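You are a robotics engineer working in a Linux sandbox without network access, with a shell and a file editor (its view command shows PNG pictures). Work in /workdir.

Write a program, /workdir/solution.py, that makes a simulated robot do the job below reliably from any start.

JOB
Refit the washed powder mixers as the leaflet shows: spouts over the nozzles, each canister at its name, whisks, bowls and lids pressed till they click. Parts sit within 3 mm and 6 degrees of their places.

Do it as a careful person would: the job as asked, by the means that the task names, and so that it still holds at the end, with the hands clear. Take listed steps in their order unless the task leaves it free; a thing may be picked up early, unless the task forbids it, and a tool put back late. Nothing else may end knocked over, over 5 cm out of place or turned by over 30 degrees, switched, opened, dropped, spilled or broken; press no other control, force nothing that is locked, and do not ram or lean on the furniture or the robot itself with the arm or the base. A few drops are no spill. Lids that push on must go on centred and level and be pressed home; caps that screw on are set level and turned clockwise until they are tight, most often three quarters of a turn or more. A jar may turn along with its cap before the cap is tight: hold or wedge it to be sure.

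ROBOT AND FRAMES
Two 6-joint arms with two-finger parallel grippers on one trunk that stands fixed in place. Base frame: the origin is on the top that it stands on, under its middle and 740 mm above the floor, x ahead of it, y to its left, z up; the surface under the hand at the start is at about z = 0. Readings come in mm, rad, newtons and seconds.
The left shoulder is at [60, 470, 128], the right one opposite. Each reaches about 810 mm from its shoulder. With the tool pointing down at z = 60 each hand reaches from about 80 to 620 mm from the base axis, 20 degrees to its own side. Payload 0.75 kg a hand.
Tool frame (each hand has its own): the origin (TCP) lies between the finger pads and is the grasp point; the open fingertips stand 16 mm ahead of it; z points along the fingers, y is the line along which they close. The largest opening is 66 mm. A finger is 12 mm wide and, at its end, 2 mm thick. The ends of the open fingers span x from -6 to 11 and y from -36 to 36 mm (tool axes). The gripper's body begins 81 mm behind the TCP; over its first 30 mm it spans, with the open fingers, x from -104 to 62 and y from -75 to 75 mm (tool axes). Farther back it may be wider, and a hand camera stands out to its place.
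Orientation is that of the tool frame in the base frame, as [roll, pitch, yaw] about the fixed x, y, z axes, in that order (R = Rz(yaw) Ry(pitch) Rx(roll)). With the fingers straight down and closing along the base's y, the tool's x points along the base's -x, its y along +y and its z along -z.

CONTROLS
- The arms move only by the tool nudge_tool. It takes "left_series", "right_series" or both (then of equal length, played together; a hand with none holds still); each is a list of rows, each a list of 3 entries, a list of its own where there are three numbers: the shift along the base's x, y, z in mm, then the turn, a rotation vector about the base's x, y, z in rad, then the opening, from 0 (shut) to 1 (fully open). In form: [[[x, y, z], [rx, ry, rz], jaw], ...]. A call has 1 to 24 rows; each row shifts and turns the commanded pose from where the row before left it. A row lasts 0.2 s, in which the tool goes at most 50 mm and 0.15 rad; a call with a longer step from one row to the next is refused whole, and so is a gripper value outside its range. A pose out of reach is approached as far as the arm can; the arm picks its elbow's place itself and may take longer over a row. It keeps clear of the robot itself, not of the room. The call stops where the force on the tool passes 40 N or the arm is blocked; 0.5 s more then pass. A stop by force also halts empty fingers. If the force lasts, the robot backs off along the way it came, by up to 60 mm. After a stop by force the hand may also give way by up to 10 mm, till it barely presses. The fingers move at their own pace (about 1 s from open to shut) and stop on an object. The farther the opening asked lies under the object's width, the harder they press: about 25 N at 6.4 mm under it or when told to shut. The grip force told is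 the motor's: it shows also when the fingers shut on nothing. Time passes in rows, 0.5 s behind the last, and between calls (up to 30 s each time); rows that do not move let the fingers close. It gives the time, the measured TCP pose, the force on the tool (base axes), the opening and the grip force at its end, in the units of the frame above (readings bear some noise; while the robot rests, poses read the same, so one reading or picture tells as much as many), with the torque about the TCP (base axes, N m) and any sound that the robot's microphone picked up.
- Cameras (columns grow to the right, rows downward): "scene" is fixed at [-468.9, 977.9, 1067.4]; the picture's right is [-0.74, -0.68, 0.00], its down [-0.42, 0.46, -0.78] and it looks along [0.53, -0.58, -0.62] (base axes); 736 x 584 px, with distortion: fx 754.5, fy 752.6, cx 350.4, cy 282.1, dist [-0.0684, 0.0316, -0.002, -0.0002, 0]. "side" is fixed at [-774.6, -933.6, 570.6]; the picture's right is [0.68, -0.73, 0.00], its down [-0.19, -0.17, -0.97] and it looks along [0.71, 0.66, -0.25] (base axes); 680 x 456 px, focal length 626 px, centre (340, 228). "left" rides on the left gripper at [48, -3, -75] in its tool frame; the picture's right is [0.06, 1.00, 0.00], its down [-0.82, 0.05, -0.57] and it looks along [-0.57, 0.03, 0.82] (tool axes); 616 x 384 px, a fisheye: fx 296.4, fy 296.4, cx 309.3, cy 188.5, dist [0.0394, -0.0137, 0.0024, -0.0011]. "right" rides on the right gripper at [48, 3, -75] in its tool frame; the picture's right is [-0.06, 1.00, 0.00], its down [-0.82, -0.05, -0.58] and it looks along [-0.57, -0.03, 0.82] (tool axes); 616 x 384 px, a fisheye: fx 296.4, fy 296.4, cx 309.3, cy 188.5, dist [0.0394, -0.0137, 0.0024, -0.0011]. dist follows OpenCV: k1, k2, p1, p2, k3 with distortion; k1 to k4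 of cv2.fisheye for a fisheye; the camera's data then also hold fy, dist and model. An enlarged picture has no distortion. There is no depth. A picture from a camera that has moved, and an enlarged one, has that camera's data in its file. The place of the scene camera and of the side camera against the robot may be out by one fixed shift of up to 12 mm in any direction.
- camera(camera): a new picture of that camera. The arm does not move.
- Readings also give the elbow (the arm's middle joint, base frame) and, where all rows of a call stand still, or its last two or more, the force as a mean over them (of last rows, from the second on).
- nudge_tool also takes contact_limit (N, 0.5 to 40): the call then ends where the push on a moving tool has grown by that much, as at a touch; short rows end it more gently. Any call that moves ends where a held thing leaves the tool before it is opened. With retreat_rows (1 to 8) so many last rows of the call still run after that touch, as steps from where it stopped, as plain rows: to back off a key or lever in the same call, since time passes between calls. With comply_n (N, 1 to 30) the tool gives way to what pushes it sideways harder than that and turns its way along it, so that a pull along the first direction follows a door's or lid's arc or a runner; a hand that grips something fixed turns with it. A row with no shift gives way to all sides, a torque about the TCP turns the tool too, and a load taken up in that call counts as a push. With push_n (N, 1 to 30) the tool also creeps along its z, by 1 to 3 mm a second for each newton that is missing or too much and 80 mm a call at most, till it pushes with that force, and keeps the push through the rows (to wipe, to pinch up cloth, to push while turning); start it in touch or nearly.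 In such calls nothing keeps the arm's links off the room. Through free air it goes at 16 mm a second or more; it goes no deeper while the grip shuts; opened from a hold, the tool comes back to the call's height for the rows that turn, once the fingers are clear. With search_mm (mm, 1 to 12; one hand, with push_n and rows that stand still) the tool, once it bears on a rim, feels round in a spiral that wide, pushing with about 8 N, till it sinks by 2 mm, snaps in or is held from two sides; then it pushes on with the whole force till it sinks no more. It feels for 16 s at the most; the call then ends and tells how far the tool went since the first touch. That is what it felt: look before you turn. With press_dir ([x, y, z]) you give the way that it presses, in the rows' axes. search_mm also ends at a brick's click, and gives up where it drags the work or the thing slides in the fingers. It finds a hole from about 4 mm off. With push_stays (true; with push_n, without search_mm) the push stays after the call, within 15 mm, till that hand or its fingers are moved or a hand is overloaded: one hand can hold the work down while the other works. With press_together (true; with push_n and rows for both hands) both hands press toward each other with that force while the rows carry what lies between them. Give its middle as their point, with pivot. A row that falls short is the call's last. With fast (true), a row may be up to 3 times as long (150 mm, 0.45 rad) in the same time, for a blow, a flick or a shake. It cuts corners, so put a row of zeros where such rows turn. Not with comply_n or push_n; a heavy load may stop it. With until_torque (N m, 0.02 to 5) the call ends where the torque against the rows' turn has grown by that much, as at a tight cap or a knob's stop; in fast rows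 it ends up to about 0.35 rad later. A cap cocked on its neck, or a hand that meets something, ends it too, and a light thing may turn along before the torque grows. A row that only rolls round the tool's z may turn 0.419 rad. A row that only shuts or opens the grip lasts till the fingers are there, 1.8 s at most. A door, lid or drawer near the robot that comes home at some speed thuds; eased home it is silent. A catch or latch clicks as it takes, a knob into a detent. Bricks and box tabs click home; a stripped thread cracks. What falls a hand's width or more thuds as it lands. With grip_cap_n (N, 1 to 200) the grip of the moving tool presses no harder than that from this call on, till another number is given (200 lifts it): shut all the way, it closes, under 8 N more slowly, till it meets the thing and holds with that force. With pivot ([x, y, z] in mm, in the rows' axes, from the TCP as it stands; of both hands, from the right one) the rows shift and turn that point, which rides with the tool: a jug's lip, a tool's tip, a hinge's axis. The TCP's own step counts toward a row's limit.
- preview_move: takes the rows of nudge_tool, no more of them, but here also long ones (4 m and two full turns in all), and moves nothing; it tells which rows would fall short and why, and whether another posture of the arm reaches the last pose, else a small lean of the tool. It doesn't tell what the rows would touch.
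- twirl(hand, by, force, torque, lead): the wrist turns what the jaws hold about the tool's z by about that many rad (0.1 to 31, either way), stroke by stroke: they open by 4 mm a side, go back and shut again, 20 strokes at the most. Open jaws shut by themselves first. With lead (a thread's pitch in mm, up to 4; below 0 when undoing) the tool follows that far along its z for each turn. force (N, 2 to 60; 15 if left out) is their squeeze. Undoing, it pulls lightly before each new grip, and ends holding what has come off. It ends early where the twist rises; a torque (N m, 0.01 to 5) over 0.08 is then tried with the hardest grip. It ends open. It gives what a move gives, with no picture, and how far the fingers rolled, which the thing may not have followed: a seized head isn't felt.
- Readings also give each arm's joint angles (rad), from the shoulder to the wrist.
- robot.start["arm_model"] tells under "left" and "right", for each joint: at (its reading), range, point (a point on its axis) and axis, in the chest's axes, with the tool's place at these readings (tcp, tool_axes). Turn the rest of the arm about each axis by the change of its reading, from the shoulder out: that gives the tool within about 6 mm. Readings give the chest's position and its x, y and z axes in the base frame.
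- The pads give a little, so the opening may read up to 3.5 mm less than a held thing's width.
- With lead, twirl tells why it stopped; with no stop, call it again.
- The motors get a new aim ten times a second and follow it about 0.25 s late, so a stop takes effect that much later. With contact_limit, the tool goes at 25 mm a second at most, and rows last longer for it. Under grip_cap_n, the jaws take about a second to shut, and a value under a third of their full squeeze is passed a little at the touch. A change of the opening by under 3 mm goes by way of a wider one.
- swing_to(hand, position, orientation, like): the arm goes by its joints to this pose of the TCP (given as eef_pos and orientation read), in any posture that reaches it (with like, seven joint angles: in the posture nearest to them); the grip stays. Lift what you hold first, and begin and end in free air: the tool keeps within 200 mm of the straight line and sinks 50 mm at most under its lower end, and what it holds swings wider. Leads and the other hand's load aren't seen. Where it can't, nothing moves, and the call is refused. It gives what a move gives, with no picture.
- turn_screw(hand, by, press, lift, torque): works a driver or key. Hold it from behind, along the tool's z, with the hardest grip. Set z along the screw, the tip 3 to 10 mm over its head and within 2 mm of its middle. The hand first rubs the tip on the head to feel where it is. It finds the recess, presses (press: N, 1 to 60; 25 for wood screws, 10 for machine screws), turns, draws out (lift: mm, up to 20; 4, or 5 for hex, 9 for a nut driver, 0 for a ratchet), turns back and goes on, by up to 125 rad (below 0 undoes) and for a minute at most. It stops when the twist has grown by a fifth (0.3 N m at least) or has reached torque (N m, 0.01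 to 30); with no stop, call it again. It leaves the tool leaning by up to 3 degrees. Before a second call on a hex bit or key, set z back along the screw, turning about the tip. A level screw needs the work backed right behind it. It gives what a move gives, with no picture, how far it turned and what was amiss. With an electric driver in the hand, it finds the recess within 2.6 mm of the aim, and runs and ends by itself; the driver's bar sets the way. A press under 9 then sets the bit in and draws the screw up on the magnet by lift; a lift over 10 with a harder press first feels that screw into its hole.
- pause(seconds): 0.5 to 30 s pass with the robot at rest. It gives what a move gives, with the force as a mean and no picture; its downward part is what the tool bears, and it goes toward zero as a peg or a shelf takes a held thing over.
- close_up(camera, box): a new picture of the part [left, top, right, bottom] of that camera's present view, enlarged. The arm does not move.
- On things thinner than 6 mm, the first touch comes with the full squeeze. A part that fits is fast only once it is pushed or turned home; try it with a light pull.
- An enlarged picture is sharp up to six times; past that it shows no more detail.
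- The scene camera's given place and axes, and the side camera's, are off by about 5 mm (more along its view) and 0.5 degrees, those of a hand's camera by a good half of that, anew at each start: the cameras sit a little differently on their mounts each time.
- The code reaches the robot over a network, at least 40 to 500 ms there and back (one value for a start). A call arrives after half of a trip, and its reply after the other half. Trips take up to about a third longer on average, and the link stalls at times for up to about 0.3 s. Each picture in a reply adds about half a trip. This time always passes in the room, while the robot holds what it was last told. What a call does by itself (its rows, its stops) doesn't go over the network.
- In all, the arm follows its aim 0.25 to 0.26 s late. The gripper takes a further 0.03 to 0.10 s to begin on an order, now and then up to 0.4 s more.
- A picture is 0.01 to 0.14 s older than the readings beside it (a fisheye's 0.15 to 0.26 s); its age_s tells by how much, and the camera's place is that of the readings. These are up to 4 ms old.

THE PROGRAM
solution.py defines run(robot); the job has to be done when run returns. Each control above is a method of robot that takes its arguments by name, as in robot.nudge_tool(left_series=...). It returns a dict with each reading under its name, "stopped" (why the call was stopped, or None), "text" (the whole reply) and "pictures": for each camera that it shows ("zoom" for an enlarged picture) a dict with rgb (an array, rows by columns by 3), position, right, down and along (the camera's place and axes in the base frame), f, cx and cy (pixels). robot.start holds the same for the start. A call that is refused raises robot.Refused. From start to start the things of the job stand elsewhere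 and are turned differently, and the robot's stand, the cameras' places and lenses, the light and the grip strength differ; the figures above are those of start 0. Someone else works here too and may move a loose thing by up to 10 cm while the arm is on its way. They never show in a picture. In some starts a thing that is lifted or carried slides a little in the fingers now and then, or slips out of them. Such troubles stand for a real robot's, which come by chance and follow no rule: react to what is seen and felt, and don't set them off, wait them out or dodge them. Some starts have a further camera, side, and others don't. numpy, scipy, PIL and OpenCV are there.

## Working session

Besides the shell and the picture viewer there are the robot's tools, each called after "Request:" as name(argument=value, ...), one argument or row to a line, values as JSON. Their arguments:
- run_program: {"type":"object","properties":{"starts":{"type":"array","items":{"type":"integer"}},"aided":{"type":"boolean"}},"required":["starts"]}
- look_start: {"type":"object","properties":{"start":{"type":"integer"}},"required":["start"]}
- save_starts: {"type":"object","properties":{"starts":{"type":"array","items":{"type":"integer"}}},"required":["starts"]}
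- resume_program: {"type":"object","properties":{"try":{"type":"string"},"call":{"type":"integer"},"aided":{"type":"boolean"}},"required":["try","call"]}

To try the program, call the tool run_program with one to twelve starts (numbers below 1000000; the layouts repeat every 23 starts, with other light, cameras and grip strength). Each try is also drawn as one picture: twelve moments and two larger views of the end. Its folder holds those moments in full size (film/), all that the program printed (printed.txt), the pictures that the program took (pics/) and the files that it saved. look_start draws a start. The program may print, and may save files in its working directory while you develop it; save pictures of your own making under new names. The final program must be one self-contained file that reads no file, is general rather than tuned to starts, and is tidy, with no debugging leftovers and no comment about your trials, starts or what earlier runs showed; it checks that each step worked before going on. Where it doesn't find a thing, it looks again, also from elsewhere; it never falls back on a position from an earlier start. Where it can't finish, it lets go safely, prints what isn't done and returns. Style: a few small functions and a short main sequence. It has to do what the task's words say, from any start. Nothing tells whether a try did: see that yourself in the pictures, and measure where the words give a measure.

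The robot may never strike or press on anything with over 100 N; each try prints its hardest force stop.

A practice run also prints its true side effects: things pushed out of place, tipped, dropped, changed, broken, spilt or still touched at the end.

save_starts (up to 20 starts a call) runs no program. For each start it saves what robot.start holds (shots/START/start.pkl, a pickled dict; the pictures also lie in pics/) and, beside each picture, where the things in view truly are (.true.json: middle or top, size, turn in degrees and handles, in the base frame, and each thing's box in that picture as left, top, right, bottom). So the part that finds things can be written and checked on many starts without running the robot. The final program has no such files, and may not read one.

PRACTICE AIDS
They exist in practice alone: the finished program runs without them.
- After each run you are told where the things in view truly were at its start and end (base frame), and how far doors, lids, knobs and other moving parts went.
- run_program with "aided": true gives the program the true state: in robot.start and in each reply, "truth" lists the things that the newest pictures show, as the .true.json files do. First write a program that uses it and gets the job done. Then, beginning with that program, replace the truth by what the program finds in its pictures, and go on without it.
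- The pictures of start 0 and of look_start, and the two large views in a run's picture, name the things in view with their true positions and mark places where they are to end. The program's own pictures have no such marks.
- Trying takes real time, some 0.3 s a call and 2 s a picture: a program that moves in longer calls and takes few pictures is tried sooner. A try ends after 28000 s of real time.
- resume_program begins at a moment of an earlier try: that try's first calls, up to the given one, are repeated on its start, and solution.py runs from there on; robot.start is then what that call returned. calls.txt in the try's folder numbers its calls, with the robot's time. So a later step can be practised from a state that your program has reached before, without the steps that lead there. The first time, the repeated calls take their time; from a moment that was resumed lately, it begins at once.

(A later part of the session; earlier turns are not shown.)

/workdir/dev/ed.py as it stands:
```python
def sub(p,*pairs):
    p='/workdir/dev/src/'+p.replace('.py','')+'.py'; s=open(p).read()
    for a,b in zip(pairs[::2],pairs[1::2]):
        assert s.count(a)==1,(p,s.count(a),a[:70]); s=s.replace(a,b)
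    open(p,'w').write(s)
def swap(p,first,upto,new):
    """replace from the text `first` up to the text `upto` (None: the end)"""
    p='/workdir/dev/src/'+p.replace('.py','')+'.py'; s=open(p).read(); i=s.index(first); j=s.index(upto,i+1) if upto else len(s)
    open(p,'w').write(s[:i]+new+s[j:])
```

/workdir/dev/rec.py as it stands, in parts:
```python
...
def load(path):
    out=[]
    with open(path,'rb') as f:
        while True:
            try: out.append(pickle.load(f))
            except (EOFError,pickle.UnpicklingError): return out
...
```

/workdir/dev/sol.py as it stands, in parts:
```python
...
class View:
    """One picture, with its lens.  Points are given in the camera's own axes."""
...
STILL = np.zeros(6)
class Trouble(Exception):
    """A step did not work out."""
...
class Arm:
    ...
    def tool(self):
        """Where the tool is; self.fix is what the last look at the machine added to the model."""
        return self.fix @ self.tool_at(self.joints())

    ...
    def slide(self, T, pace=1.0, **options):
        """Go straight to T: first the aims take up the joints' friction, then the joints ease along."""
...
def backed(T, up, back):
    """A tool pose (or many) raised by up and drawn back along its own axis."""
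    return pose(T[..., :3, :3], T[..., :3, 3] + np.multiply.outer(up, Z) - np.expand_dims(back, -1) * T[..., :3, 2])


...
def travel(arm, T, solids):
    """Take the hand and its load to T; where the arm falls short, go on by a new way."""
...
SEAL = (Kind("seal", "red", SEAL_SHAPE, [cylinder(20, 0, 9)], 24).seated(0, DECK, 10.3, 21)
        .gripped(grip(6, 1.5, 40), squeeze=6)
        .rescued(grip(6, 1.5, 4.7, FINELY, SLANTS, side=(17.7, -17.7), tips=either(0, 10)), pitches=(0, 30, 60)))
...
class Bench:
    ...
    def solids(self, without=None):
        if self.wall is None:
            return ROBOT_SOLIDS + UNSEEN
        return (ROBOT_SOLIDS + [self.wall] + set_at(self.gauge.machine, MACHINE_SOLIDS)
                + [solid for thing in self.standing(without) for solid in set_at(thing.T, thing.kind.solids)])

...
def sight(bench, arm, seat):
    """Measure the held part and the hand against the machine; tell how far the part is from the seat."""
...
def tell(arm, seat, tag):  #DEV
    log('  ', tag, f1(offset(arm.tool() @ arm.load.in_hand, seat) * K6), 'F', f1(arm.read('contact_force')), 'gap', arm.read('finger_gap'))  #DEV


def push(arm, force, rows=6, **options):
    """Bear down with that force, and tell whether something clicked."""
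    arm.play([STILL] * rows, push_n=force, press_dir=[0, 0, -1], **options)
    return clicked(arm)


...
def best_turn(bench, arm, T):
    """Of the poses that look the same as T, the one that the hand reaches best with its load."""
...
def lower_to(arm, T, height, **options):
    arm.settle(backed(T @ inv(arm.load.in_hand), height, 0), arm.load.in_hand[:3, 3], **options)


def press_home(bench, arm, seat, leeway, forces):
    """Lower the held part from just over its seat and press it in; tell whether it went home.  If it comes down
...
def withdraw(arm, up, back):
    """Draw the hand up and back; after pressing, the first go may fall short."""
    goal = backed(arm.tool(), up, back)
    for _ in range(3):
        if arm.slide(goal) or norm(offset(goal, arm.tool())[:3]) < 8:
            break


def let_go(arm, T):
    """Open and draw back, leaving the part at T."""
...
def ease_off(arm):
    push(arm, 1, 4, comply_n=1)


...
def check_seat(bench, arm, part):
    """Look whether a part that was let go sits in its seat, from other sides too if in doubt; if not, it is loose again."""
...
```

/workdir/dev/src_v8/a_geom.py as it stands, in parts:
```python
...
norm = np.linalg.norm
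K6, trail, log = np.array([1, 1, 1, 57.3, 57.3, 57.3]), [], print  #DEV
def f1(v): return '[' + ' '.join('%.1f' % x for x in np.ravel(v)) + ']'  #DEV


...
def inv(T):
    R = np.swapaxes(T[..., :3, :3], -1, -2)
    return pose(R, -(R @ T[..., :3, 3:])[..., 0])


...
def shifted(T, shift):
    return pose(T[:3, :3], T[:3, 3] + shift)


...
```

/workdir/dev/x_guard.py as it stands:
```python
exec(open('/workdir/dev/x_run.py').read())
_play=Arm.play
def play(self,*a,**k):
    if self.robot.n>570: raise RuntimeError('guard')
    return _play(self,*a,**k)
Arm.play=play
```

```bash
cd /workdir; cat dev/src/e_arm.py; cat dev/src/m_work.py
```

```text
# -------------------------------------------------------------------- arms

UPPER_ARM, CROOK, FOREARM, HAND = 305.9, 0.1959, 300.0, 199.7
FULL_GAP = 66.0
STICTION = np.array([5, 9.5, 5.5, 2.3, 2, 3.5]) / 1000  # how far each joint's aim leads it before it moves
LEVERS = np.array([450, 400, 300, 90, 180, 70])  # about how far the hand goes with a radian of each joint
STILL = np.zeros(6)


class Trouble(Exception):
    """A step did not work out."""


def linkage(q, shoulder):
    """For joint angles (or many): the tool's pose, a point on each joint's axis, and those axes."""
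    q = np.moveaxis(q, -1, 0)
    waist = turn(2, q[0])
    forearm = waist @ turn(1, q[1] + q[2])
    rolled = forearm @ turn(2, q[3])
    hand = rolled @ turn(1, q[4]) @ turn(2, q[5])
    elbow = shoulder + UPPER_ARM * (waist @ turn(1, q[1] + CROOK))[..., 2]
    wrist = elbow + FOREARM * forearm[..., 2]
    points = np.stack([shoulder + 0 * elbow] * 2 + [elbow] + [wrist] * 3, -2)
    axes = np.stack([waist[..., 2], waist[..., 1], waist[..., 1], forearm[..., 2], rolled[..., 1], hand[..., 2]], -2)
    return pose(hand, wrist + HAND * hand[..., 2]), points, axes


def joint_angles(T, shoulder):
    """The joint angles for a tool pose (or many); a pose beyond reach gives a straight arm."""
    wrist = T[..., :3, 3] - HAND * T[..., :3, 2] - shoulder
    span = norm(wrist, axis=-1)
    waist, lean = np.arctan2(wrist[..., 1], wrist[..., 0]), np.arccos(wrist[..., 2] / span)
    up, down = (np.arccos(np.clip((a * a + span * span - b * b) / (2 * a * span), -1, 1))
                for a, b in ((UPPER_ARM, FOREARM), (FOREARM, UPPER_ARM)))
    R = np.swapaxes(turn(2, waist) @ turn(1, lean + down), -1, -2) @ T[..., :3, :3]
    return np.stack([waist, lean - up - CROOK, up + down + CROOK, np.arctan2(R[..., 1, 2], R[..., 0, 2]),
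                     np.arccos(np.clip(R[..., 2, 2], -1, 1)), np.arctan2(R[..., 2, 1], -R[..., 2, 0])], -1)


def weight_torques(q):
    """What the arm's own weight puts on each joint (N m)."""
    T, points, axes = linkage(q, np.zeros(3))
    centres = np.array([0.6 * points[2], 0.7 * points[2] + 0.3 * points[3], 0.3 * points[2] + 0.7 * points[3],
                        T[:3, 3] - 115 * T[:3, 2] - 7 * T[:3, 0]])
    borne = np.array([0.8, 0.32, 0.41, 0.72]) * (np.arange(6)[:, None] <= [1, 2, 3, 5])
    return np.sum(np.cross(np.sum(borne[..., None] * (centres - points[:, None]), 1), -0.00981 * Z) * axes, 1)


class Arm:
    """One arm.  Its poses are true ones: the motors' readings put right by self.errors, which are
    six joint offsets, six joint flexes (rad per N m) and a step of the tool on the wrist."""

    def __init__(self, robot, side):
        model = robot.start["arm_model"][side]
        self.robot, self.side, self.reading = robot, side, robot.start
        self.shoulder = np.add(model["point"][1], robot.start["chest position"])
        self.limits = np.array(model["range"])[[0, 1, 3, 4, 5, 6]]
        self.lens = View(robot.start["pictures"][side])
        self.stated_mount = inv(self.read_pose()) @ self.lens.stated
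        self.mount, self.mount_support = self.stated_mount, 0.0
        self.errors, self.fix, self.lead = np.zeros(18), np.eye(4), np.zeros(6)
        self.jaw, self.load, self.shunned = 1.0, None, []

    def read(self, name):
        return np.array(self.reading[f"{self.side}_{name}"])

    def read_pose(self):
        return pose(Rotation.from_euler("xyz", self.read("orientation")).as_matrix(), self.read("eef_pos"))

    def joints(self):
        return joint_angles(self.read_pose(), self.shoulder)

    def slack(self, q):
        return self.errors[:6] + self.errors[6:12] * weight_torques(q)

    def tool_at(self, q):
        return linkage(q + self.slack(q), self.shoulder)[0] @ moved(np.eye(4), self.errors[12:])

    def tool(self):
        """Where the tool is; self.fix is what the last look at the machine added to the model."""
        return self.fix @ self.tool_at(self.joints())

    def true_joints(self):
        return self.joints() + wrap(joint_angles(self.tool(), self.shoulder) - self.joints())

    def joints_for(self, T):
        q = joint_angles(inv(self.fix) @ T @ inv(moved(np.eye(4), self.errors[12:])), self.shoulder)
        return q - self.slack(q - self.errors[:6])

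    def play(self, steps, **options):
        """Send steps of the tool (as for moved) and tell why they were stopped, if they were."""
        rows = [[s[:3].tolist(), s[3:].tolist(), float(self.jaw)] for s in np.reshape(steps, (-1, 6))]
        for i in range(0, len(rows), 24):
            try:
                self.reading = self.robot.nudge_tool(**{f"{self.side}_series": rows[i:i + 24]}, **options)
            except self.robot.Refused as refusal:
                raise Trouble(f"a move was refused: {refusal}")
            stopped = self.reading["stopped"] or next((self.reading[key] for key in self.reading if "out of reach" in key), None)
            log('    STOP', self.robot.n, stopped[:110]) if stopped and 'it sank' not in stopped else None  #DEV
            log('    HEARD', self.robot.n, self.reading['heard']) if self.reading.get('heard') else None  #DEV
            if stopped:
                return stopped

    def steer(self, path, **options):
        """Move the joints' aims as along a path of joint angles, and keep track of how far they lead the joints."""
        for step in np.diff(path, axis=0):
            self.lead = np.clip(self.lead + step, -STICTION, STICTION)
        T = linkage(path, self.shoulder)[0]
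        steps = [offset(b, a) for a, b in zip(T, T[1:])]
        shares = [int(max(norm(step[:3]) / 49, norm(step[3:]) / 0.148)) + 1 for step in steps]
        return self.play([step / n for step, n in zip(steps, shares) for _ in range(n)] + [STILL], **options)

    def follow(self, waypoints, pace):
        """Go by the joints through closely set waypoints, easing in and out."""
        path = np.vstack([self.joints(), waypoints])
        T = linkage(path, self.shoulder)[0]
        turns = Rotation.from_matrix(T[1:, :3, :3] @ np.swapaxes(T[:-1, :3, :3], 1, 2)).magnitude()
        effort = np.r_[0, np.cumsum(np.maximum(norm(np.diff(T[:, :3, 3], axis=0), axis=1) / 44, turns / 0.135) / pace)]
        speed = np.r_[0.2, 0.6, np.ones(max(0, int(effort[-1]) - 1)), 0.7, 0.4, 0.2, 0.08, 0.03]
        marks = np.r_[0, np.cumsum(speed)] * effort[-1] / speed.sum()
        return self.steer(np.stack([np.interp(marks, effort, column) for column in path.T], 1))

    def slide(self, T, pace=1.0, **options):
        """Go straight to T: first the aims take up the joints' friction, then the joints ease along."""
        start, here = self.joints(), self.tool()
        step = offset(T, here)
        t = np.linspace(0, 1, int(4 + 1.2 * np.sqrt(norm(step[:3]) + 200 * norm(step[3:])) / pace))
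        line = np.array([self.joints_for(moved(here, share * step)) for share in t * t * (3 - 2 * t)])
        line -= line[0]
        way = np.sign(line[-1]) * (np.abs(line[-1]) > 0.0012)
        take_up = way * STICTION - np.abs(way) * self.lead
        stopped = self.steer(start + np.vstack([STILL, 0.45 * take_up, 0.8 * take_up, take_up + np.abs(way) * line[1:]]), **options)
        stuck = (way != 0) & ((self.joints() - start) * way < np.minimum(0.0025, np.abs(line[-1]) / 2))
        self.lead[stuck] *= 0.75
        return stopped

    def swivelled(self, goal, point):
        """The tool turned by the wrist's joints, the finest ones, so that it heads as at the goal and a point of it
        lies plumb over its place there."""
        T = self.tool()
        T = T @ flat(0, 0, 0, offset(goal, T)[5] / min(T[2, 2], -0.5))
        wrist = T[:3, 3] - HAND * T[:3, 2]
        reach = apply(T, point) - wrist
        wanted = np.r_[(apply(goal, point) - wrist)[:2], 0]
        wanted[2] = -np.sqrt(max(0, reach @ reach - wanted @ wanted))
        return pose(rot(np.cross(unit(reach), unit(wanted))), wrist) @ shifted(T, -wrist)

    def settle(self, T, point=(0, 0, 0), within=1.0, level=3.0, heading=0.025, tries=5):
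        """Bring the tool to T, till one point of it is within so many mm of its place sideways and in level."""
        if joint_room(self, joint_angles(T, self.shoulder)) < -0.06:
            raise Trouble("the place is out of the hand's reach")
        for left in range(tries, -1, -1):
            miss, askew = apply(T, point) - apply(self.tool(), point), offset(T, self.tool())[3:]
            trail.append('%.1f,%.1f/%.1f' % (norm(miss[:2]), miss[2], norm(askew) / DEG))  #DEV
            near = norm(miss[:2]) < 3.5 and abs(miss[2]) < level and norm(askew) < 0.025
            if not left or (near and norm(miss[:2]) < within and abs(askew[2]) < heading):
                break
            stopped = self.slide(self.swivelled(T, point) if near else T)
            if stopped:
                raise Trouble(f"the hand was stopped: {stopped}")
        log('  settle', *trail); trail.clear()  #DEV
        if norm(miss[:2]) > within + 3 or abs(miss[2]) > level + 4 or norm(askew) > 0.05:
            raise Trouble("the hand does not get to its place")

    def grip(self, gap, **options):
        """Open or shut the jaws, and wait till they are there or on the load."""
        self.jaw = gap / FULL_GAP
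        for _ in range(3):
            self.play([STILL] * 2, **options)
            if gap - 3 < self.read("finger_gap") < max(gap, self.load.width if self.load else 0) + 3:
                break

    def look(self, points=()):
        """A picture from the hand's camera, enlarged round the points if they lie close enough together."""
        lens = self.lens
        pixels = lens.project(apply(inv(self.tool() @ self.mount), points)) if len(points) else np.array([(0, 0), lens.size])
        low, high = np.maximum(pixels.min(0), 0), np.minimum(pixels.max(0), lens.size)
        if max(high - low) > 1.15 * lens.size[1]:
            view = View(self.robot.camera(camera=self.side)["pictures"][self.side])
        else:
            half = np.clip(max(high - low) / 2, 52, lens.size[1] / 2)
            middle = np.clip((low + high) / 2, half, lens.size - half)
            frame = np.rint(np.r_[middle - half, middle + half]).astype(int).tolist()
            view = View(self.robot.close_up(camera=self.side, box=frame)["pictures"]["zoom"])
        view.arm, view.joints, view.gap = self, self.joints(), self.read("finger_gap")
        view.camera, view.screens = self.tool() @ self.mount, fingers(view.gap).placed(inv(self.mount)).edgeless()
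        return view


# ------------------------------------------------------- picking and placing

def headed(view, kind, T, screens=NOTHING):
    """T, and whether the picture allows it.  A bowl's round body tells nothing of its heading,
    so that is taken from the spout alone, where enough of it is in sight."""
    if kind is not BOWL:
        return T, True
    screens, B = screens + CUP.edgeless().placed(T), both(T[:3, :3])
    fits = [measure(view, SPOUT, T @ flat(0, 0, 0, yaw * DEG), B @ spread(0.2, (0.3, 0.3, 3)) @ B.T, screens, stages=(6, 4, 3))
            for yaw in sorted(either(0, 24, 4), key=abs)]
    spout = max(fits, key=lambda fit: fit.support * (fit.count > 18))
    log('  spout own %d sup %.2f %d turn %.1f' % (fits[0].count, spout.support, spout.count, yaw_of(inv(T) @ spout.T) / DEG))  #DEV
    if fits[0].count > 18 and spout.support > 0.6:
        return T @ flat(0, 0, 0, yaw_of(inv(T) @ spout.T)), True
    return T, fits[0].count < 24


def see(bench, arm, part, mm):
    """Measure a standing part that is known to so many mm; if it is not there, it is lost."""
    view = arm.look(around(part.T, part.kind, 2 * mm + 6))
    doubt, screens = spread((mm, mm, 2.5), (0.7, 0.7, 4) if upright(part.T) else 4), bench.screens(part.T, part)
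    fit = max((measure(view, part.kind.shape, part.T, doubt, screens, reach=pixels_for(view, part.T, reach), stages=(12, 6, 4))
               for reach in (mm, 2.5 * mm)), key=lambda fit: fit.support)
    log('  see', part.kind.name, arm.robot.n, 'sup %.2f' % fit.support, fit.count, f1(offset(fit.T, part.T) * K6))  #DEV
    T, likely = headed(view, part.kind, fit.T, screens)
    if fit.support < 0.45 or not likely:
        bench.lose(part)
        raise Trouble(f"the {part.kind.name} is not where it was")
    part.T = T


def holds(arm):
    return arm.load is not None and 0.3 * arm.load.width < arm.read("finger_gap") < arm.load.width + 5


def held_shape(arm):
    """The shape of the held part; a seal that is gripped across is pressed flat."""
    part = arm.load
    scale = min(1, (arm.read("finger_gap") + 0.5) / part.width) if part.kind is SEAL and part.width > 30 else 1
    return part.kind.shape.placed(inv(part.in_hand) @ np.diag([1, scale, 1, 1]) @ part.in_hand)


def sight_load(arm, view):
    """Measure how the part sits in the fingers, in which it may have slid or swung."""
    part, tool = arm.load, arm.tool()
    if not holds(arm):
        raise Trouble(f"the {part.kind.name} is not in the fingers")
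    doubt = both(tool[:3, :3]) @ spread((3, 1, 3), (2, 6, 3)) @ both(tool[:3, :3]).T
    fits = []
    for swing, mm in ((0, 1.5), (0, 8), (10, 8), (-10, 8), (22, 8), (-22, 8)):
        T = tool @ pose(rot(swing * DEG * Y)) @ part.in_hand
        A = lever(T[:3, 3] - tool[:3, 3])
        fits.append(measure(view, held_shape(arm), T, A @ doubt @ A.T, reach=pixels_for(view, tool, mm), stages=(12, 6, 4)))
        best = max(fits, key=lambda fit: fit.support - 0.01 * norm(fit.T[:3, 3] - (tool @ part.in_hand)[:3, 3]))
        if len(fits) > 1 and best.support > 0.62:
            break
    log('  held', arm.robot.n, 'sup %.2f' % best.support, best.count, f1(offset(best.T, tool @ part.in_hand) * K6), len(fits), 'gap', arm.read('finger_gap'))  #DEV
    if best.support > 0.45:
        part.in_hand = inv(tool) @ headed(view, part.kind, best.T)[0]


def sight_machine_closely(bench, arm, view, part):
    """Put the hand's pose right by the machine, past a part."""
    machine, T = bench.gauge.machine, part.T if part.in_hand is None else arm.tool() @ part.in_hand
    screens = part.kind.shape.edgeless().placed(T)
    for thing in bench.standing(part):
        screens += thing.kind.shape.edgeless().placed(thing.T) if thing.lane else NOTHING
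    fit = measure(view, bench.landmark(part), machine, camera_doubt(view, machine, 2, 0.4), screens,
                  reach=pixels_for(view, T, 3), stages=(9, 5, 3, 3))
    before = arm.tool()  #DEV
    if fit.support > 0.42:
        arm.fix = machine @ inv(fit.T) @ arm.fix
        view.camera = arm.tool() @ arm.mount
    log('  mach sup %.2f' % fit.support, fit.count, f1(offset(arm.tool(), before) * K6))  #DEV


def take(bench, pick):
    """Pick a part up."""
    arm, part, kind = pick.arm, pick.part, pick.part.kind
    log('TAKE', kind.name, arm.side, 'call', arm.robot.n, 'cost %.1f' % pick.cost, 'lean %.0f' % (np.arccos(-pick.held[2, 2]) / DEG), 'width', pick.width, 'direct', pick.direct)  #DEV
    bench.clear_for(arm)
    arm.jaw, arm.fix = opening(pick.width) / FULL_GAP, np.eye(4)
    travel(arm, backed(part.T @ pick.open, *approach(pick.steep, 60)), bench.solids())
    see(bench, arm, part, 6)
    arm.settle(backed(part.T @ pick.open, *approach(pick.steep, 20)), within=2.5, level=5)
    see(bench, arm, part, 1.5)
    arm.settle(part.T @ pick.open, within=1.5, level=2)
    part.in_hand, part.width, arm.load = inv(arm.tool()) @ part.T @ pick.open @ inv(pick.held), pick.width, part
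    part.in_hand[1, 3] -= (part.in_hand @ pick.held)[1, 3]
    arm.grip(0, grip_cap_n=kind.squeeze)
    log('  gap', arm.read('finger_gap'), arm.read('grip_force'), f1(offset(part.T @ pick.open, arm.tool()) * K6))  #DEV
    if not holds(arm) or arm.slide(backed(arm.tool(), *lift(pick.steep, part.T))):
        raise Trouble(f"the {kind.name} did not come up")
    sight_load(arm, arm.look(around(arm.tool() @ part.in_hand, kind, 12)))


def sight(bench, arm, seat):
    """Measure the held part and the hand against the machine; tell how far the part is from the seat."""
    part = arm.load
    view = arm.look(np.vstack([around(arm.tool() @ part.in_hand, part.kind, 8), around(seat, part.kind, 45)]))
    sight_load(arm, view)
    sight_machine_closely(bench, arm, view, part)
    return offset(arm.tool() @ part.in_hand, seat)


def tell(arm, seat, tag):  #DEV
    log('  ', tag, f1(offset(arm.tool() @ arm.load.in_hand, seat) * K6), 'F', f1(arm.read('contact_force')), 'gap', arm.read('finger_gap'))  #DEV


def push(arm, force, rows=6, **options):
    """Bear down with that force, and tell whether something clicked."""
    arm.play([STILL] * rows, push_n=force, press_dir=[0, 0, -1], **options)
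    return clicked(arm)


def clicked(arm):
    return "snap" in (arm.reading.get("heard") or "")


def best_turn(bench, arm, T):
    """Of the poses that look the same as T, the one that the hand reaches best with its load."""
    part = arm.load
    ways = turned_ways(T, part.kind.turns)
    costs = tool_costs(arm, ways @ inv(part.in_hand), part.width, place_way(part.kind.hover), bench.solids())
    log('  turn cost %.1f' % costs.min())  #DEV
    if np.isinf(costs.min()):
        raise Trouble(f"the {part.kind.name} cannot be set there as it is held")
    return ways[costs.argmin()]


def lower_to(arm, T, height, **options):
    arm.settle(backed(T @ inv(arm.load.in_hand), height, 0), arm.load.in_hand[:3, 3], **options)


def press_home(bench, arm, seat, leeway, forces):
    """Lower the held part from just over its seat and press it in; tell whether it went home.  If it comes down
    on the rim, it feels for the way, but only within the leeway (mm), and is never pressed hard off centre."""
    part, kind = arm.load, arm.load.kind
    way = seat[:3, 3] - (arm.tool() @ part.in_hand)[:3, 3]
    arm.slide(shifted(arm.tool(), np.maximum(way, -13)), 0.7)
    tell(arm, seat, 'down')  #DEV
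    if clicked(arm) or push(arm, 5, 6 + int(kind.depth / 5)):
        return True
    tell(arm, seat, 'push')  #DEV
    miss = sight(bench, arm, seat)
    if miss[2] > kind.caught:
        if norm(miss[:2]) > leeway:
            return False
        if push(arm, 8, search_mm=4):
            return True
        tell(arm, seat, 'search')  #DEV
        miss = sight(bench, arm, seat)
    log('   miss', f1(miss * K6))  #DEV
    if kind.clicks:
        return norm(miss[:2]) < 3.2 and miss[2] > -5 and any(push(arm, force) for force in forces)
    return miss[2] < kind.depth - 4


def withdraw(arm, up, back):
    """Draw the hand up and back; after pressing, the first go may fall short."""
    goal = backed(arm.tool(), up, back)
    for _ in range(3):
        if arm.slide(goal) or norm(offset(goal, arm.tool())[:3]) < 8:
            break


def let_go(arm, T):
    """Open and draw back, leaving the part at T."""
    part = arm.load
    arm.grip(opening(part.width), grip_cap_n=200)
    tell(arm, T, 'open')  #DEV
    part.T, part.in_hand, arm.load = T, None, None
    withdraw(arm, *RETREAT)


def ease_off(arm):
    push(arm, 1, 4, comply_n=1)


def pat_down(bench, arm, seal, T):
    """Press with the fingertips on the highest point of a seal that sits cocked on its boss, at T."""
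    rim, tip, solids = apply(turned_ways(T, 24), [(17.7, 0, 9)])[:, 0], (3.9, 0, 15.9), bench.solids(seal)
    tools = hand_pose(rim[rim[:, 2].argmax()], *grid(ROUND, (0, 10, 20, 30)) * DEG) @ inv(flat(*tip))
    costs = tool_costs(arm, tools, 0, [(20, 0), RETREAT], solids) + norm(tools[:, :3, 0] - arm.tool()[:3, 0], axis=1)
    arm.jaw = 0
    travel(arm, backed(tools[costs.argmin()], 20, 0), solids)
    arm.settle(backed(tools[costs.argmin()], 5, 0), tip)
    push(arm, 8, 10)
    log('  PAT', f1(apply(arm.tool(), tip) - T[:3, 3]))  #DEV
    withdraw(arm, *RETREAT)
    arm.grip(FULL_GAP)


def inspect(bench, arm, part):
    """Measure a part that should be in its seat at part.T, or else is cocked there: its pose, and how well that is borne out."""
    kind, view, screens = part.kind, arm.look(around(part.T, part.kind, 35)), bench.screens(part.T, part)
    sight_machine_closely(bench, arm, view, part)

    def fit_from(T, mm):
        return measure(view, kind.shape, T, spread(mm, 2 * mm), screens, reach=pixels_for(view, T, 2 * mm), stages=(12, 6, 4))

    best, tilt = fit_from(part.T, 1), min(0.26, kind.depth / kind.size.min())
    others = [fit_from(part.T, 5)]
    if best.support < 0.64:
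        others += [fit_from(moved(part.T, np.r_[Z * kind.depth / 2, turn(2, a * DEG) @ X * tilt]), 3.5) for a in range(0, 360, 45)]
    fit = max([best] + others, key=lambda fit: fit.support + 0.1 * (fit is best))
    log('  CHECK', kind.name, arm.robot.n, *['sup %.2f ' % f.support + f1(offset(f.T, part.T) * K6) for f in {best, fit}])  #DEV
    return headed(view, kind, fit.T, screens)[0], fit.support


def is_home(kind, miss):
    return norm(miss[:2]) < 3.5 and miss[2] < 3 and norm(miss[3:5]) < 6 * DEG and (kind.turns > 2 or abs(miss[5]) < 6 * DEG)


def check_seat(bench, arm, part):
    """Look whether a part that was let go sits in its seat, from other sides too if in doubt; if not, it is loose again."""
    kind, seat = part.kind, part.T
    for side in (0.4, -0.4, None):
        T, support = inspect(bench, arm, part)
        if support > 0.58 and is_home(kind, offset(T, seat)):
            part.lane = part.bound
            return
        if side and kind is SEAL and support > 0.55 and norm(offset(T, seat)[:2]) < 5:
            pat_down(bench, arm, part, T)
        elif side:
            travel(arm, viewpoint(arm, seat[:3, 3], (0.5, side, -1), 210, bench.solids()), bench.solids())
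    part.T = T
    if support < 0.5:
        bench.lose(part)
    raise Trouble(f"the {kind.name} is not right in its seat")


def put_on(bench, arm):
    """Seat the held part.  A seal is only started on its boss, and drops the rest of the way."""
    part, kind = arm.load, arm.load.kind
    seat = best_turn(bench, arm, bench.seat(kind, part.bound))
    travel(arm, backed(seat @ inv(part.in_hand), kind.hover + 3, 0), bench.solids())
    for leeway, forces in ((1.8, (13, 20)), (1.8, (13, 20)), (3, (13, 20)), (5, (13, 20, 28))):
        sight(bench, arm, seat)
        lower_to(arm, seat, kind.depth + 9, within=1.5)
        sight(bench, arm, seat)
        lower_to(arm, seat, kind.depth + 3.5, within=0.8, heading=min(0.025, 0.9 / kind.size.max()))
        tell(arm, seat, 'over')  #DEV
        if kind is SEAL:
            lower_to(arm, seat, kind.depth - 3, within=0.8, level=2.5, tries=3)
            tell(arm, seat, 'down')  #DEV
        elif press_home(bench, arm, seat, leeway, forces):
            ease_off(arm)
        else:
            withdraw(arm, kind.depth + 12 - (arm.tool() @ part.in_hand - seat)[2, 3], 0)
            continue
        let_go(arm, seat)
        return check_seat(bench, arm, part)
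    raise Trouble(f"the {kind.name} does not go home")


def put_down(bench, arm):
    """Set the held part down on the table, at a place from which it can be taken to a seat.
    A part that is let go aslant falls as it may, and has to be looked for."""
    part = arm.load
    arm.fix = np.eye(4)
    T = best_turn(bench, arm, stopover(bench, arm, bench.seat(part.kind, part.bound)))
    travel(arm, backed(T @ inv(part.in_hand), 30, 0), bench.solids())
    sight_load(arm, arm.look(around(T, part.kind, 30)))
    lower_to(arm, T, 3, within=3)
    if upright(T):
        push(arm, 3)
        tell(arm, T, 'set down')  #DEV
        ease_off(arm)
    let_go(arm, shifted(T, (arm.tool() @ part.in_hand - T)[:3, 3] * [1, 1, 0]))
    if not upright(T):
        bench.lose(part)
```

```bash
cd /workdir; cat dev/src/n_main.py; cat dev/src/x_run.py; cat dev/src/x_guard.py; cat dev/ed.py; grep -n "clicked" dev/src/*.py
```

```text
# ----------------------------------------------------------------- the job

def rider(bench, part):
    """The loose part that lies on this one, or else the part itself."""
    for other in bench.standing(part):
        points = apply(other.T, other.kind.specks)
        above = points[:, 2].mean() > apply(part.T, part.kind.specks)[:, 2].mean()
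        inside = clearances(np.insert(points, 3, 0, axis=1), set_at(part.T, part.kind.solids)) < -1
        if other.kind is NOZZLE and other.lane is None and above and inside.any():
            other.bound = LANES[0] if other.T[1, 3] > bench.gauge.machine[1, 3] else LANES[1]
            return other
    return part


def recover(bench, kind, lanes):
    """Find a missing part.  If it has fallen into the seat of one of the lanes and need not click, it may stay there."""
    part = look_for(bench, kind)
    for lane in lanes:
        seat = min(turned_ways(bench.seat(kind, lane), kind.turns), key=lambda way: norm(offset(way, part.T)[3:]))
        if norm((part.T - seat)[:2, 3]) < 5 and part.T[2, 2] > 0.9 and not kind.clicks:
            part.T, part.bound, arm = seat, lane, bench.nearest_arm(seat[:3, 3])
            bench.clear_for(arm)
            check_seat(bench, arm, part)


def next_pick(bench, kind, lanes):
    """The easiest pick that brings a part of that kind nearer to one of the lanes."""
    picks = []
    for part, part.bound in zip(sorted(bench.loose(kind), key=lambda part: -part.T[1, 3]), lanes):
        top = rider(bench, part)
        picks.append(plan_pick(bench, top, bench.seat(kind, part.bound) if top is part else None))
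    pick = min(picks, key=lambda pick: pick.cost + 3 * (not pick.direct))
    if np.isinf(pick.cost):
        bench.lose(pick.part)
        raise Trouble(f"no hand can get at the {pick.part.kind.name}")
    return pick


def give_up_load(bench, arm):
    """A part has left the fingers: it may have fallen into its seat, if it need not click, or else it is lost."""
    part, T = arm.load, arm.tool() @ arm.load.in_hand
    seat = bench.seat(part.kind, part.bound)
    if norm((T - seat)[:2, 3]) < 15 and (T - seat)[2, 3] < 70 and not part.kind.clicks:
        let_go(arm, seat)
        check_seat(bench, arm, part)
    else:
        part.T, part.in_hand, arm.load = T, None, None
        bench.lose(part)
        arm.grip(opening(part.width), grip_cap_n=200)


def free_hands(bench):
    """After trouble: set down what is still held, and take the open hands up and away from the work."""
    for arm in bench.arms:
        if arm.load:
            arm.grip(0)
        if holds(arm):
            withdraw(arm, 25, 0)
            arm.grip(0)
        if holds(arm):
            put_down(bench, arm)
        elif arm.load:
            give_up_load(bench, arm)
        if arm_clearance(arm, arm.true_joints()[None], hand_balls(0), bench.solids())[0] < 15 or arm.tool()[2, 3] < 110:
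            withdraw(arm, *RETREAT)
        arm.fix = np.eye(4)


def refit(bench, kind, lanes):
    """Seat a part of that kind in each of the lanes.  After trouble, try anew and shun the postures in which it came."""
    troubles, troubled = [], False
    for arm in bench.arms:
        arm.shunned = []
    for _ in range(24):
        save(bench)  #DEV
        try:
            if troubled:
                free_hands(bench)
            troubled, empty = False, [lane for lane in lanes if not bench.is_seated(kind, lane)]
            if not empty:
                return
            if len(bench.loose(kind)) < len(empty):
                recover(bench, kind, empty)
                continue
            pick = next_pick(bench, kind, empty)
            take(bench, pick)
            (put_on if pick.direct else put_down)(bench, pick.arm)
        except Trouble as trouble:
            troubles, troubled = troubles + [str(trouble)], True
            if troubles.count(str(trouble)) > 4:
                raise
            print(f"Trying again: {trouble}")
            for arm in bench.arms:
                arm.shunned.append(arm.true_joints())
    raise Trouble(f"the {kind.name} could not be fitted")


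def steps(matcha):
    """The leaflet's steps, given the lane that is named MATCHA."""
    return ([(kind, LANES) for kind in (SEAL, WHISK, NOZZLE, BOWL, TRAP)]
            + [(MATCHA, [matcha]), (COCOA, [-matcha]), (LID, LANES)])


def park(bench):
    """Let go of anything still held and take both hands home."""
    for _ in range(3):
        try:
            free_hands(bench)
            return bench.clear_for(None)
        except Trouble as trouble:
            print(f"While parking: {trouble}")


def report(bench):
    for kind, lanes in steps(LANES[0]):
        missing = len(lanes) - sum(thing.kind is kind and thing.lane is not None for thing in bench.things)
        if missing:
            print(f"Not done: {missing} {kind.name} still to be fitted")


def run(robot):
    bench = Bench(robot)
    try:
        matcha = take_stock(bench, survey(bench))
        for kind, lanes in steps(matcha):
            refit(bench, kind, lanes)
    except Trouble as trouble:
        print(f"Giving up: {trouble}")
    park(bench)
    report(bench)
def sub(p,*pairs):
    p='/workdir/dev/src/'+p.replace('.py','')+'.py'; s=open(p).read()
    for a,b in zip(pairs[::2],pairs[1::2]):
        assert s.count(a)==1,(p,s.count(a),a[:70]); s=s.replace(a,b)
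    open(p,'w').write(s)
def swap(p,first,upto,new):
    """replace from the text `first` up to the text `upto` (None: the end)"""
    p='/workdir/dev/src/'+p.replace('.py','')+'.py'; s=open(p).read(); i=s.index(first); j=s.index(upto,i+1) if upto else len(s)
    open(p,'w').write(s[:i]+new+s[j:])
dev/src/m_work.py:111:    """Bear down with that force, and tell whether something clicked."""
dev/src/m_work.py:113:    return clicked(arm)
dev/src/m_work.py:116:def clicked(arm):
dev/src/m_work.py:142:    if clicked(arm) or push(arm, 5, 6 + int(kind.depth / 5)):cat: dev/src/x_run.py: No such file or directory
cat: dev/src/x_guard.py: No such file or directory
```

```bash
cd /workdir; grep -h "HEARD" runs/0*/log.txt | awk '{$1="";$2=""; print}' | cut -c1-140 | sed 's/[0-9.]\+/N/g' | sort | uniq -c | sort -rn | head -20; ls runs | tail -30; ls runs/041_start195 | head; tail -5 runs/041_start195/calls.txt | cut -c1-300
```

```text
    332   snap
      4   thud
      2   pop
038_start172
038_start173
038_start174
038_start175
039_start168
040_start176
040_start177
040_start178
040_start179
040_start180
040_start181
040_start182
040_start183
040_start184
040_start185
040_start186
040_start191
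041_start187
041_start188
041_start189
041_start190
041_start192
041_start193
041_start194
041_start195
041_start196
041_start197
041_start198
041_start199
042_start195
calls.txt
film
film.png
pics
printed.txt
solution.py
1201 3981.6 s nudge_tool
1202 3981.6 s close_up
1203 3984.0 s nudge_tool
1204 3984.0 s close_up
1205 4018.4 s nudge_tool
```

```bash
cd /workdir; ls dev/*.py dev/src; cat dev/src/i_kinds.py | sed -n 1,200p | grep -n "Kind(\|class Kind\|def __init__\|depth\|caught" ; cat dev/x_guard.py dev/x_run.py 2>/dev/null | head -90; cat runs/041_start195/printed.txt | cut -c1-200 | head -30
```

```text
dev/allmach.py
dev/ba0.py
dev/build.py
dev/calib.py
dev/calib2.py
dev/calib3.py
dev/callmap.py
dev/dims_finger.py
dev/dims_finger2.py
dev/dims_machine.py
dev/dims_parts.py
dev/ed.py
dev/final_v6.py
dev/final_v7.py
dev/final_v8.py
dev/fshow.py
dev/kin.py
dev/layouts.py
dev/mock.py
dev/post.py
dev/rec.py
dev/sheet.py
dev/show.py
dev/sol.py
dev/sol22.py
dev/stat.py
dev/surv.py
dev/t1.py
dev/t10.py
dev/t11.py
dev/t12.py
dev/t13.py
dev/t14.py
dev/t15.py
dev/t16.py
dev/t17.py
dev/t18.py
dev/t19.py
dev/t2.py
dev/t20.py
dev/t21.py
dev/t22.py
dev/t23.py
dev/t24.py
dev/t25.py
dev/t26.py
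dev/t27.py
dev/t28.py
dev/t29.py
dev/t3.py
dev/t30.py
dev/t31.py
dev/t32.py
dev/t33.py
dev/t34.py
dev/t35.py
dev/t36.py
dev/t37.py
dev/t38.py
dev/t39.py
dev/t4.py
dev/t40.py
dev/t41.py
dev/t42.py
dev/t43.py
dev/t44.py
dev/t45.py
dev/t46.py
dev/t47.py
dev/t48.py
dev/t49.py
dev/t49b.py
dev/t49c.py
dev/t5.py
dev/t50.py
dev/t51.py
dev/t52.py
dev/t53.py
dev/t54.py
dev/t55.py
dev/t56.py
dev/t57.py
dev/t58.py
dev/t6.py
dev/t7.py
dev/t8.py
dev/t9.py
dev/tools.py
dev/truth.py
dev/x_calib.py
dev/x_can.py
dev/x_fall.py
dev/x_fric.py
dev/x_guard.py
dev/x_phys.py
dev/x_probe.py
dev/x_run.py
dev/x_survey.py

dev/src:
a_geom.py
b_shape.py
c_models.py
d_view.py
e_arm.py
f_gauge.py
g_room.py
h_start.py
i_kinds.py
j_plan.py
k_bench.py
l_find.py
l_survey.py
m_work.py
n_main.py
21:    def __init__(self, grips, turns, steeps):
29:        depth = height - floor - 5 * np.abs(np.sin(lean)) - self.width / 2 * np.abs(np.sin(tip))
30:        bite = np.minimum(depth / np.maximum(np.cos(lean), 0.01), bite)
36:class Kind:
40:    def __init__(self, name, colour, shape, solids, turns, rests=()):
51:    def seated(self, x, z, depth, over=0.0, caught=2.6, clicks=False):
53:        and how high over the seat it must stop to count as caught on a rim."""
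54:        self.seat, self.depth, self.hover = (x, z), depth, max(over, depth) + 16
55:        self.caught, self.clicks = caught, clicks
83:    return (Kind(name, colour, CANISTER_SHAPE, [cuboid(-55.1, 55.1, -27.9, 27.9, 0, 100), cuboid(-106, -55, -9.2, 9.2, 5, 32)], 1)
96:SEAL = (Kind("seal", "red", SEAL_SHAPE, [cylinder(20, 0, 9)], 24).seated(0, DECK, 10.3, 21)
99:WHISK = (Kind("whisk", "white", WHISK_SHAPE, [cylinder(14, 0, 8), cylinder(6.5, 0, 26)], 24)
100:         .seated(0, 66.3, 9.5, caught=6.5, clicks=True).gripped(grip(19, 10, 13))
103:NOZZLE = (Kind("nozzle", "amber", NOZZLE_SHAPE, [cylinder(7.5, 0, 22), cylinder(11.6, 21.6, 34)], 24,
108:BOWL = (Kind("bowl", "grey", CUP + SPOUT, [cylinder(24.1, 0, 40), cylinder(29, 36, 62), cuboid(-57, -20, -5, 5, 7, 28)], 1)
110:        .seated(0, DECK, 10.3, 36.4, caught=4.5, clicks=True).gripped(grip(55, 46, 58))
113:TRAP = (Kind("steam trap", "black", TRAP_SHAPE, [cylinder(29, 0, 20)], 24).seated(0, DECK + 54, 8).gripped(grip(14.5, 9, 58))
117:LID = (Kind("lid", "black", LID_SHAPE, [cuboid(-55.5, 55.5, -28.3, 28.3, 0, 13.1), cuboid(-25, 25, -6.6, 6.6, 0, 27.6)], 2)
118:       .seated(BAY_X, TOWER + 93.2, 6.8, caught=3.8, clicks=True)
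123:STAND = Kind("nozzle stand", "blue", STAND_SHAPE,
125:LEAFLET = Kind("leaflet", "white", LEAFLET_SHAPE,
135:    def __init__(self, kind, T):
exec(open('/workdir/dev/x_run.py').read())
_play=Arm.play
def play(self,*a,**k):
    if self.robot.n>570: raise RuntimeError('guard')
    return _play(self,*a,**k)
Arm.play=play
import sys,time,pickle,traceback,glob; sys.path.insert(0,'/workdir/dev')
from rec import Recorder
KINDS=[SEAL,WHISK,NOZZLE,BOWL,TRAP,MATCHA,COCOA,LID,STAND,LEAFLET]
def save(b):
    A=[{k:(v.__dict__ if k=='lens' else b.things.index(v) if k=='load' and v else v) for k,v in a.__dict__.items() if k!='robot'} for a in b.arms]
    TH=[{**t.__dict__,'kind':KINDS.index(t.kind)} for t in b.things]
    pickle.dump((A,b.gauge.machine,TH,b.wall,b.area,{KINDS.index(k):v for k,v in b.lost.items()}),open(f'ck_{b.arms[0].robot.n}.pkl','wb'))
def restore(robot,path,n):
    A,M,TH,wall,area,lost=pickle.load(open(glob.glob(f'/workdir/runs/{path}/ck_{n}.pkl')[0],'rb')); b=Bench.__new__(Bench); b.arms=[]; b.things=[]
    if robot: robot.n=n
    b.wall,b.area,b.lost=wall,area,{KINDS[k]:v if isinstance(v,list) else [v] for k,v in lost.items()}
    for d in TH: t=Thing(None,None); t.__dict__.update(d); t.kind=KINDS[d['kind']]; b.things.append(t)
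    for d in A:
        a=Arm.__new__(Arm); a.__dict__.update(d); a.shunned=[]; a.robot=robot; a.lens=View.__new__(View); a.lens.__dict__.update(d['lens']); b.arms.append(a)
        a.load=None if d['load'] is None else b.things[d['load']]
    b.gauge=Gauge(b.arms,M)
    return b
_run=run
def run(robot):
    out=sys.stdout; sys.stdout=open('log.txt','w',buffering=1); t=time.time(); robot=Recorder(robot)
    try:
        if RESUME:
            b=restore(robot,*RESUME); HOOK(b); free_hands(b)
            for kind,lanes in steps(55.0): refit(b,kind,lanes)
            b.clear_for(None)
        else: _run(robot)
    except Exception: print(traceback.format_exc()[-1200:])
    print('END real %.0f cpu %.0f calls %d'%(time.time()-t,time.process_time(),robot.n))
RESUME=None
HOOK=lambda b:None
Trying again: the whisk is not where it was
Trying again: the bowl did not come up
Trying again: the hand was stopped on its way: stopped in row 10 (right hand): the held thing left the tool; the commanded pose is now the measured one
Trying again: the place is out of the hand's reach
Trying again: the hand was stopped on its way: stopped in row 6 (right hand): the force on the tool passed its limit at 40 N (the readings are from after the stop); the commanded pose is now the measu
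Trying again: the hand was stopped on its way: stopped in row 7 (right hand): the force on the tool passed its limit at 49 N (the readings are from after the stop); the commanded pose is now the measu
Trying again: the hand was stopped: stopped in row 13 (right hand): the held thing left the tool; the commanded pose is now the measured one
Trying again: the lid is not where it was
Trying again: a lid cannot be found
Trying again: the lid does not go home
Trying again: the hand was stopped on its way: stopped in row 24 (right hand): the force on the tool passed its limit at 51 N (the readings are from after the stop); the commanded pose is now the meas
Trying again: the hand was stopped on its way: stopped in row 17 (right hand): the force on the tool passed its limit at 46 N (the readings are from after the stop); the commanded pose is now the meas
Trying again: the hand was stopped on its way: stopped in row 15 (right hand): the force on the tool passed its limit at 40 N (the readings are from after the stop); the commanded pose is now the meas
Trying again: the hand was stopped on its way: stopped in row 9 (right hand): the force on the tool passed its limit at 51 N (the readings are from after the stop); the commanded pose is now the measu
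Trying again: the lid is not where it was
Trying again: the lid is not where it was
Trying again: a lid cannot be found
Trying again: the lid is not where it was
Giving up: the lid could not be fitted
Not done: 1 lid still to be fitted
```

```bash
cd /workdir; cat > /tmp/e90.py <<'EOF'
from ed import *
sub('e_arm',
'''    """A step did not work out."""
''','''    """A step did not work out."""


class Click(Exception):
    """The held part has snapped into its seat."""
''',
'''        self.jaw, self.load, self.shunned = 1.0, None, []
''','''        self.jaw, self.load, self.seating, self.shunned = 1.0, None, False, []
''',
'''    def play(self, steps, **options):
''','''    def listen(self, reply):
        """While the load is being seated, its click ends whatever the arm is doing."""
        log('    HEARD', self.robot.n, reply['heard'], 'picture' * bool(reply is not self.reading)) if reply.get('heard') else None  #DEV
        if self.seating and "snap" in (reply.get("heard") or ""):
            raise Click
        return reply

    def play(self, steps, **options):
''',
'''            log('    HEARD', self.robot.n, self.reading['heard']) if self.reading.get('heard') else None  #DEV
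''','''            self.listen(self.reading)
''',
'''View(self.robot.camera(camera=self.side)["pictures"][self.side])''','''View(self.listen(self.robot.camera(camera=self.side))["pictures"][self.side])''',
'''View(self.robot.close_up(camera=self.side, box=frame)["pictures"]["zoom"])''','''View(self.listen(self.robot.close_up(camera=self.side, box=frame))["pictures"]["zoom"])''')
swap('m_work','def push(arm','def best_turn','''def push(arm, force, rows=6, **options):
    """Bear down with that force."""
    arm.play([STILL] * rows, push_n=force, press_dir=[0, 0, -1], **options)


''')
swap('m_work','def press_home','def withdraw','''def press_home(bench, arm, seat, leeway, forces):
    """Lower the held part from just over its seat and press it in; tell whether it is home with no need of a click.
    If it comes down on the rim, it feels for the way, but only within the leeway (mm), and is never pressed hard off centre."""
    part, kind = arm.load, arm.load.kind
    way = seat[:3, 3] - (arm.tool() @ part.in_hand)[:3, 3]
    arm.slide(shifted(arm.tool(), np.maximum(way, -13)), 0.7)
    tell(arm, seat, 'down')  #DEV
    push(arm, 5, 6 + int(kind.depth / 5))
    tell(arm, seat, 'push')  #DEV
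    miss = sight(bench, arm, seat)
    if miss[2] > kind.caught:
        if norm(miss[:2]) > leeway:
            return False
        push(arm, 8, search_mm=4)
        tell(arm, seat, 'search')  #DEV
        miss = sight(bench, arm, seat)
    log('   miss', f1(miss * K6))  #DEV
    if kind.clicks and norm(miss[:2]) < 3.2 and miss[2] > -5:
        for force in forces:
            push(arm, force)
    return not kind.clicks and miss[2] < kind.depth - 4


''')
sub('m_work','''the first go may fall short."""
    goal = backed(arm.tool(), up, back)
    for _ in range(3):''','''the first goes may fall short."""
    goal = backed(arm.tool(), up, back)
    for _ in range(5):''')
swap('m_work','def put_on','def put_down','''def work_home(bench, arm, seat):
    """Bring the held part from over its seat into it.  A seal is only started on its boss, and drops the rest of the way."""
    part, kind = arm.load, arm.load.kind
    for leeway, forces in ((1.8, (13, 20)), (1.8, (13, 20)), (3, (13, 20)), (5, (13, 20, 28))):
        sight(bench, arm, seat)
        lower_to(arm, seat, kind.depth + 9, within=1.5)
        sight(bench, arm, seat)
        lower_to(arm, seat, kind.depth + 3.5, within=0.8, heading=min(0.025, 0.9 / kind.size.max()))
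        tell(arm, seat, 'over')  #DEV
        if kind is SEAL:
            return lower_to(arm, seat, kind.depth - 3, within=0.8, level=2.5, tries=3)
        if press_home(bench, arm, seat, leeway, forces):
            return
        withdraw(arm, kind.depth + 12 - (arm.tool() @ part.in_hand - seat)[2, 3], 0)
    raise Trouble(f"the {kind.name} does not go home")


def put_on(bench, arm):
    """Seat the held part, let go of it and check it."""
    part, kind = arm.load, arm.load.kind
    seat = best_turn(bench, arm, bench.seat(kind, part.bound))
    travel(arm, backed(seat @ inv(part.in_hand), kind.hover + 3, 0), bench.solids())
    arm.seating = True
    try:
        with suppress(Click):
            work_home(bench, arm, seat)
    finally:
        arm.seating = False
    if kind is not SEAL:
        ease_off(arm)
    let_go(arm, seat)
    check_seat(bench, arm, part)


''')
EOF
PYTHONPATH=$PYTHONPATH:dev python3 /tmp/e90.py; head -30 dev/src/a_geom.py; grep -n "push(" dev/src/*.py; grep -n "robot\.\(camera\|close_up\|pause\|swing\|nudge\)" dev/src/*.py
```

```text
"""Refit the two powder mixers.

Every part is found by colour, measured by fitting its known shape to the
edges in a hand camera's picture, gripped, measured again in the fingers and
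set in its place.  The machine itself is the gauge: its edges tell where the
hand truly is, whatever the motors read.  Lengths are in mm, angles in rad.
"""
import functools
import itertools

import cv2
import numpy as np
from scipy.sparse.csgraph import dijkstra
from scipy.spatial.transform import Rotation

# ---------------------------------------------------------------- geometry

X, Y, Z = np.eye(3)
DEG = np.pi / 180
norm = np.linalg.norm
K6, trail, log = np.array([1, 1, 1, 57.3, 57.3, 57.3]), [], print  #DEV
def f1(v): return '[' + ' '.join('%.1f' % x for x in np.ravel(v)) + ']'  #DEV


def unit(v):
    v = np.asarray(v, float)
    return v / np.maximum(norm(v, axis=-1, keepdims=True), 1e-12)


def rot(vector):
dev/src/m_work.py:110:def push(arm, force, rows=6, **options):
dev/src/m_work.py:137:    push(arm, 5, 6 + int(kind.depth / 5))
dev/src/m_work.py:143:        push(arm, 8, search_mm=4)
dev/src/m_work.py:149:            push(arm, force)
dev/src/m_work.py:171:    push(arm, 1, 4, comply_n=1)
dev/src/m_work.py:182:    push(arm, 8, 10)
dev/src/m_work.py:271:        push(arm, 3)
dev/src/e_arm.py:106:                self.reading = self.robot.nudge_tool(**{f"{self.side}_series": rows[i:i + 24]}, **options)
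dev/src/e_arm.py:190:            view = View(self.listen(self.robot.camera(camera=self.side))["pictures"][self.side])
dev/src/e_arm.py:195:            view = View(self.listen(self.robot.close_up(camera=self.side, box=frame))["pictures"]["zoom"])
```

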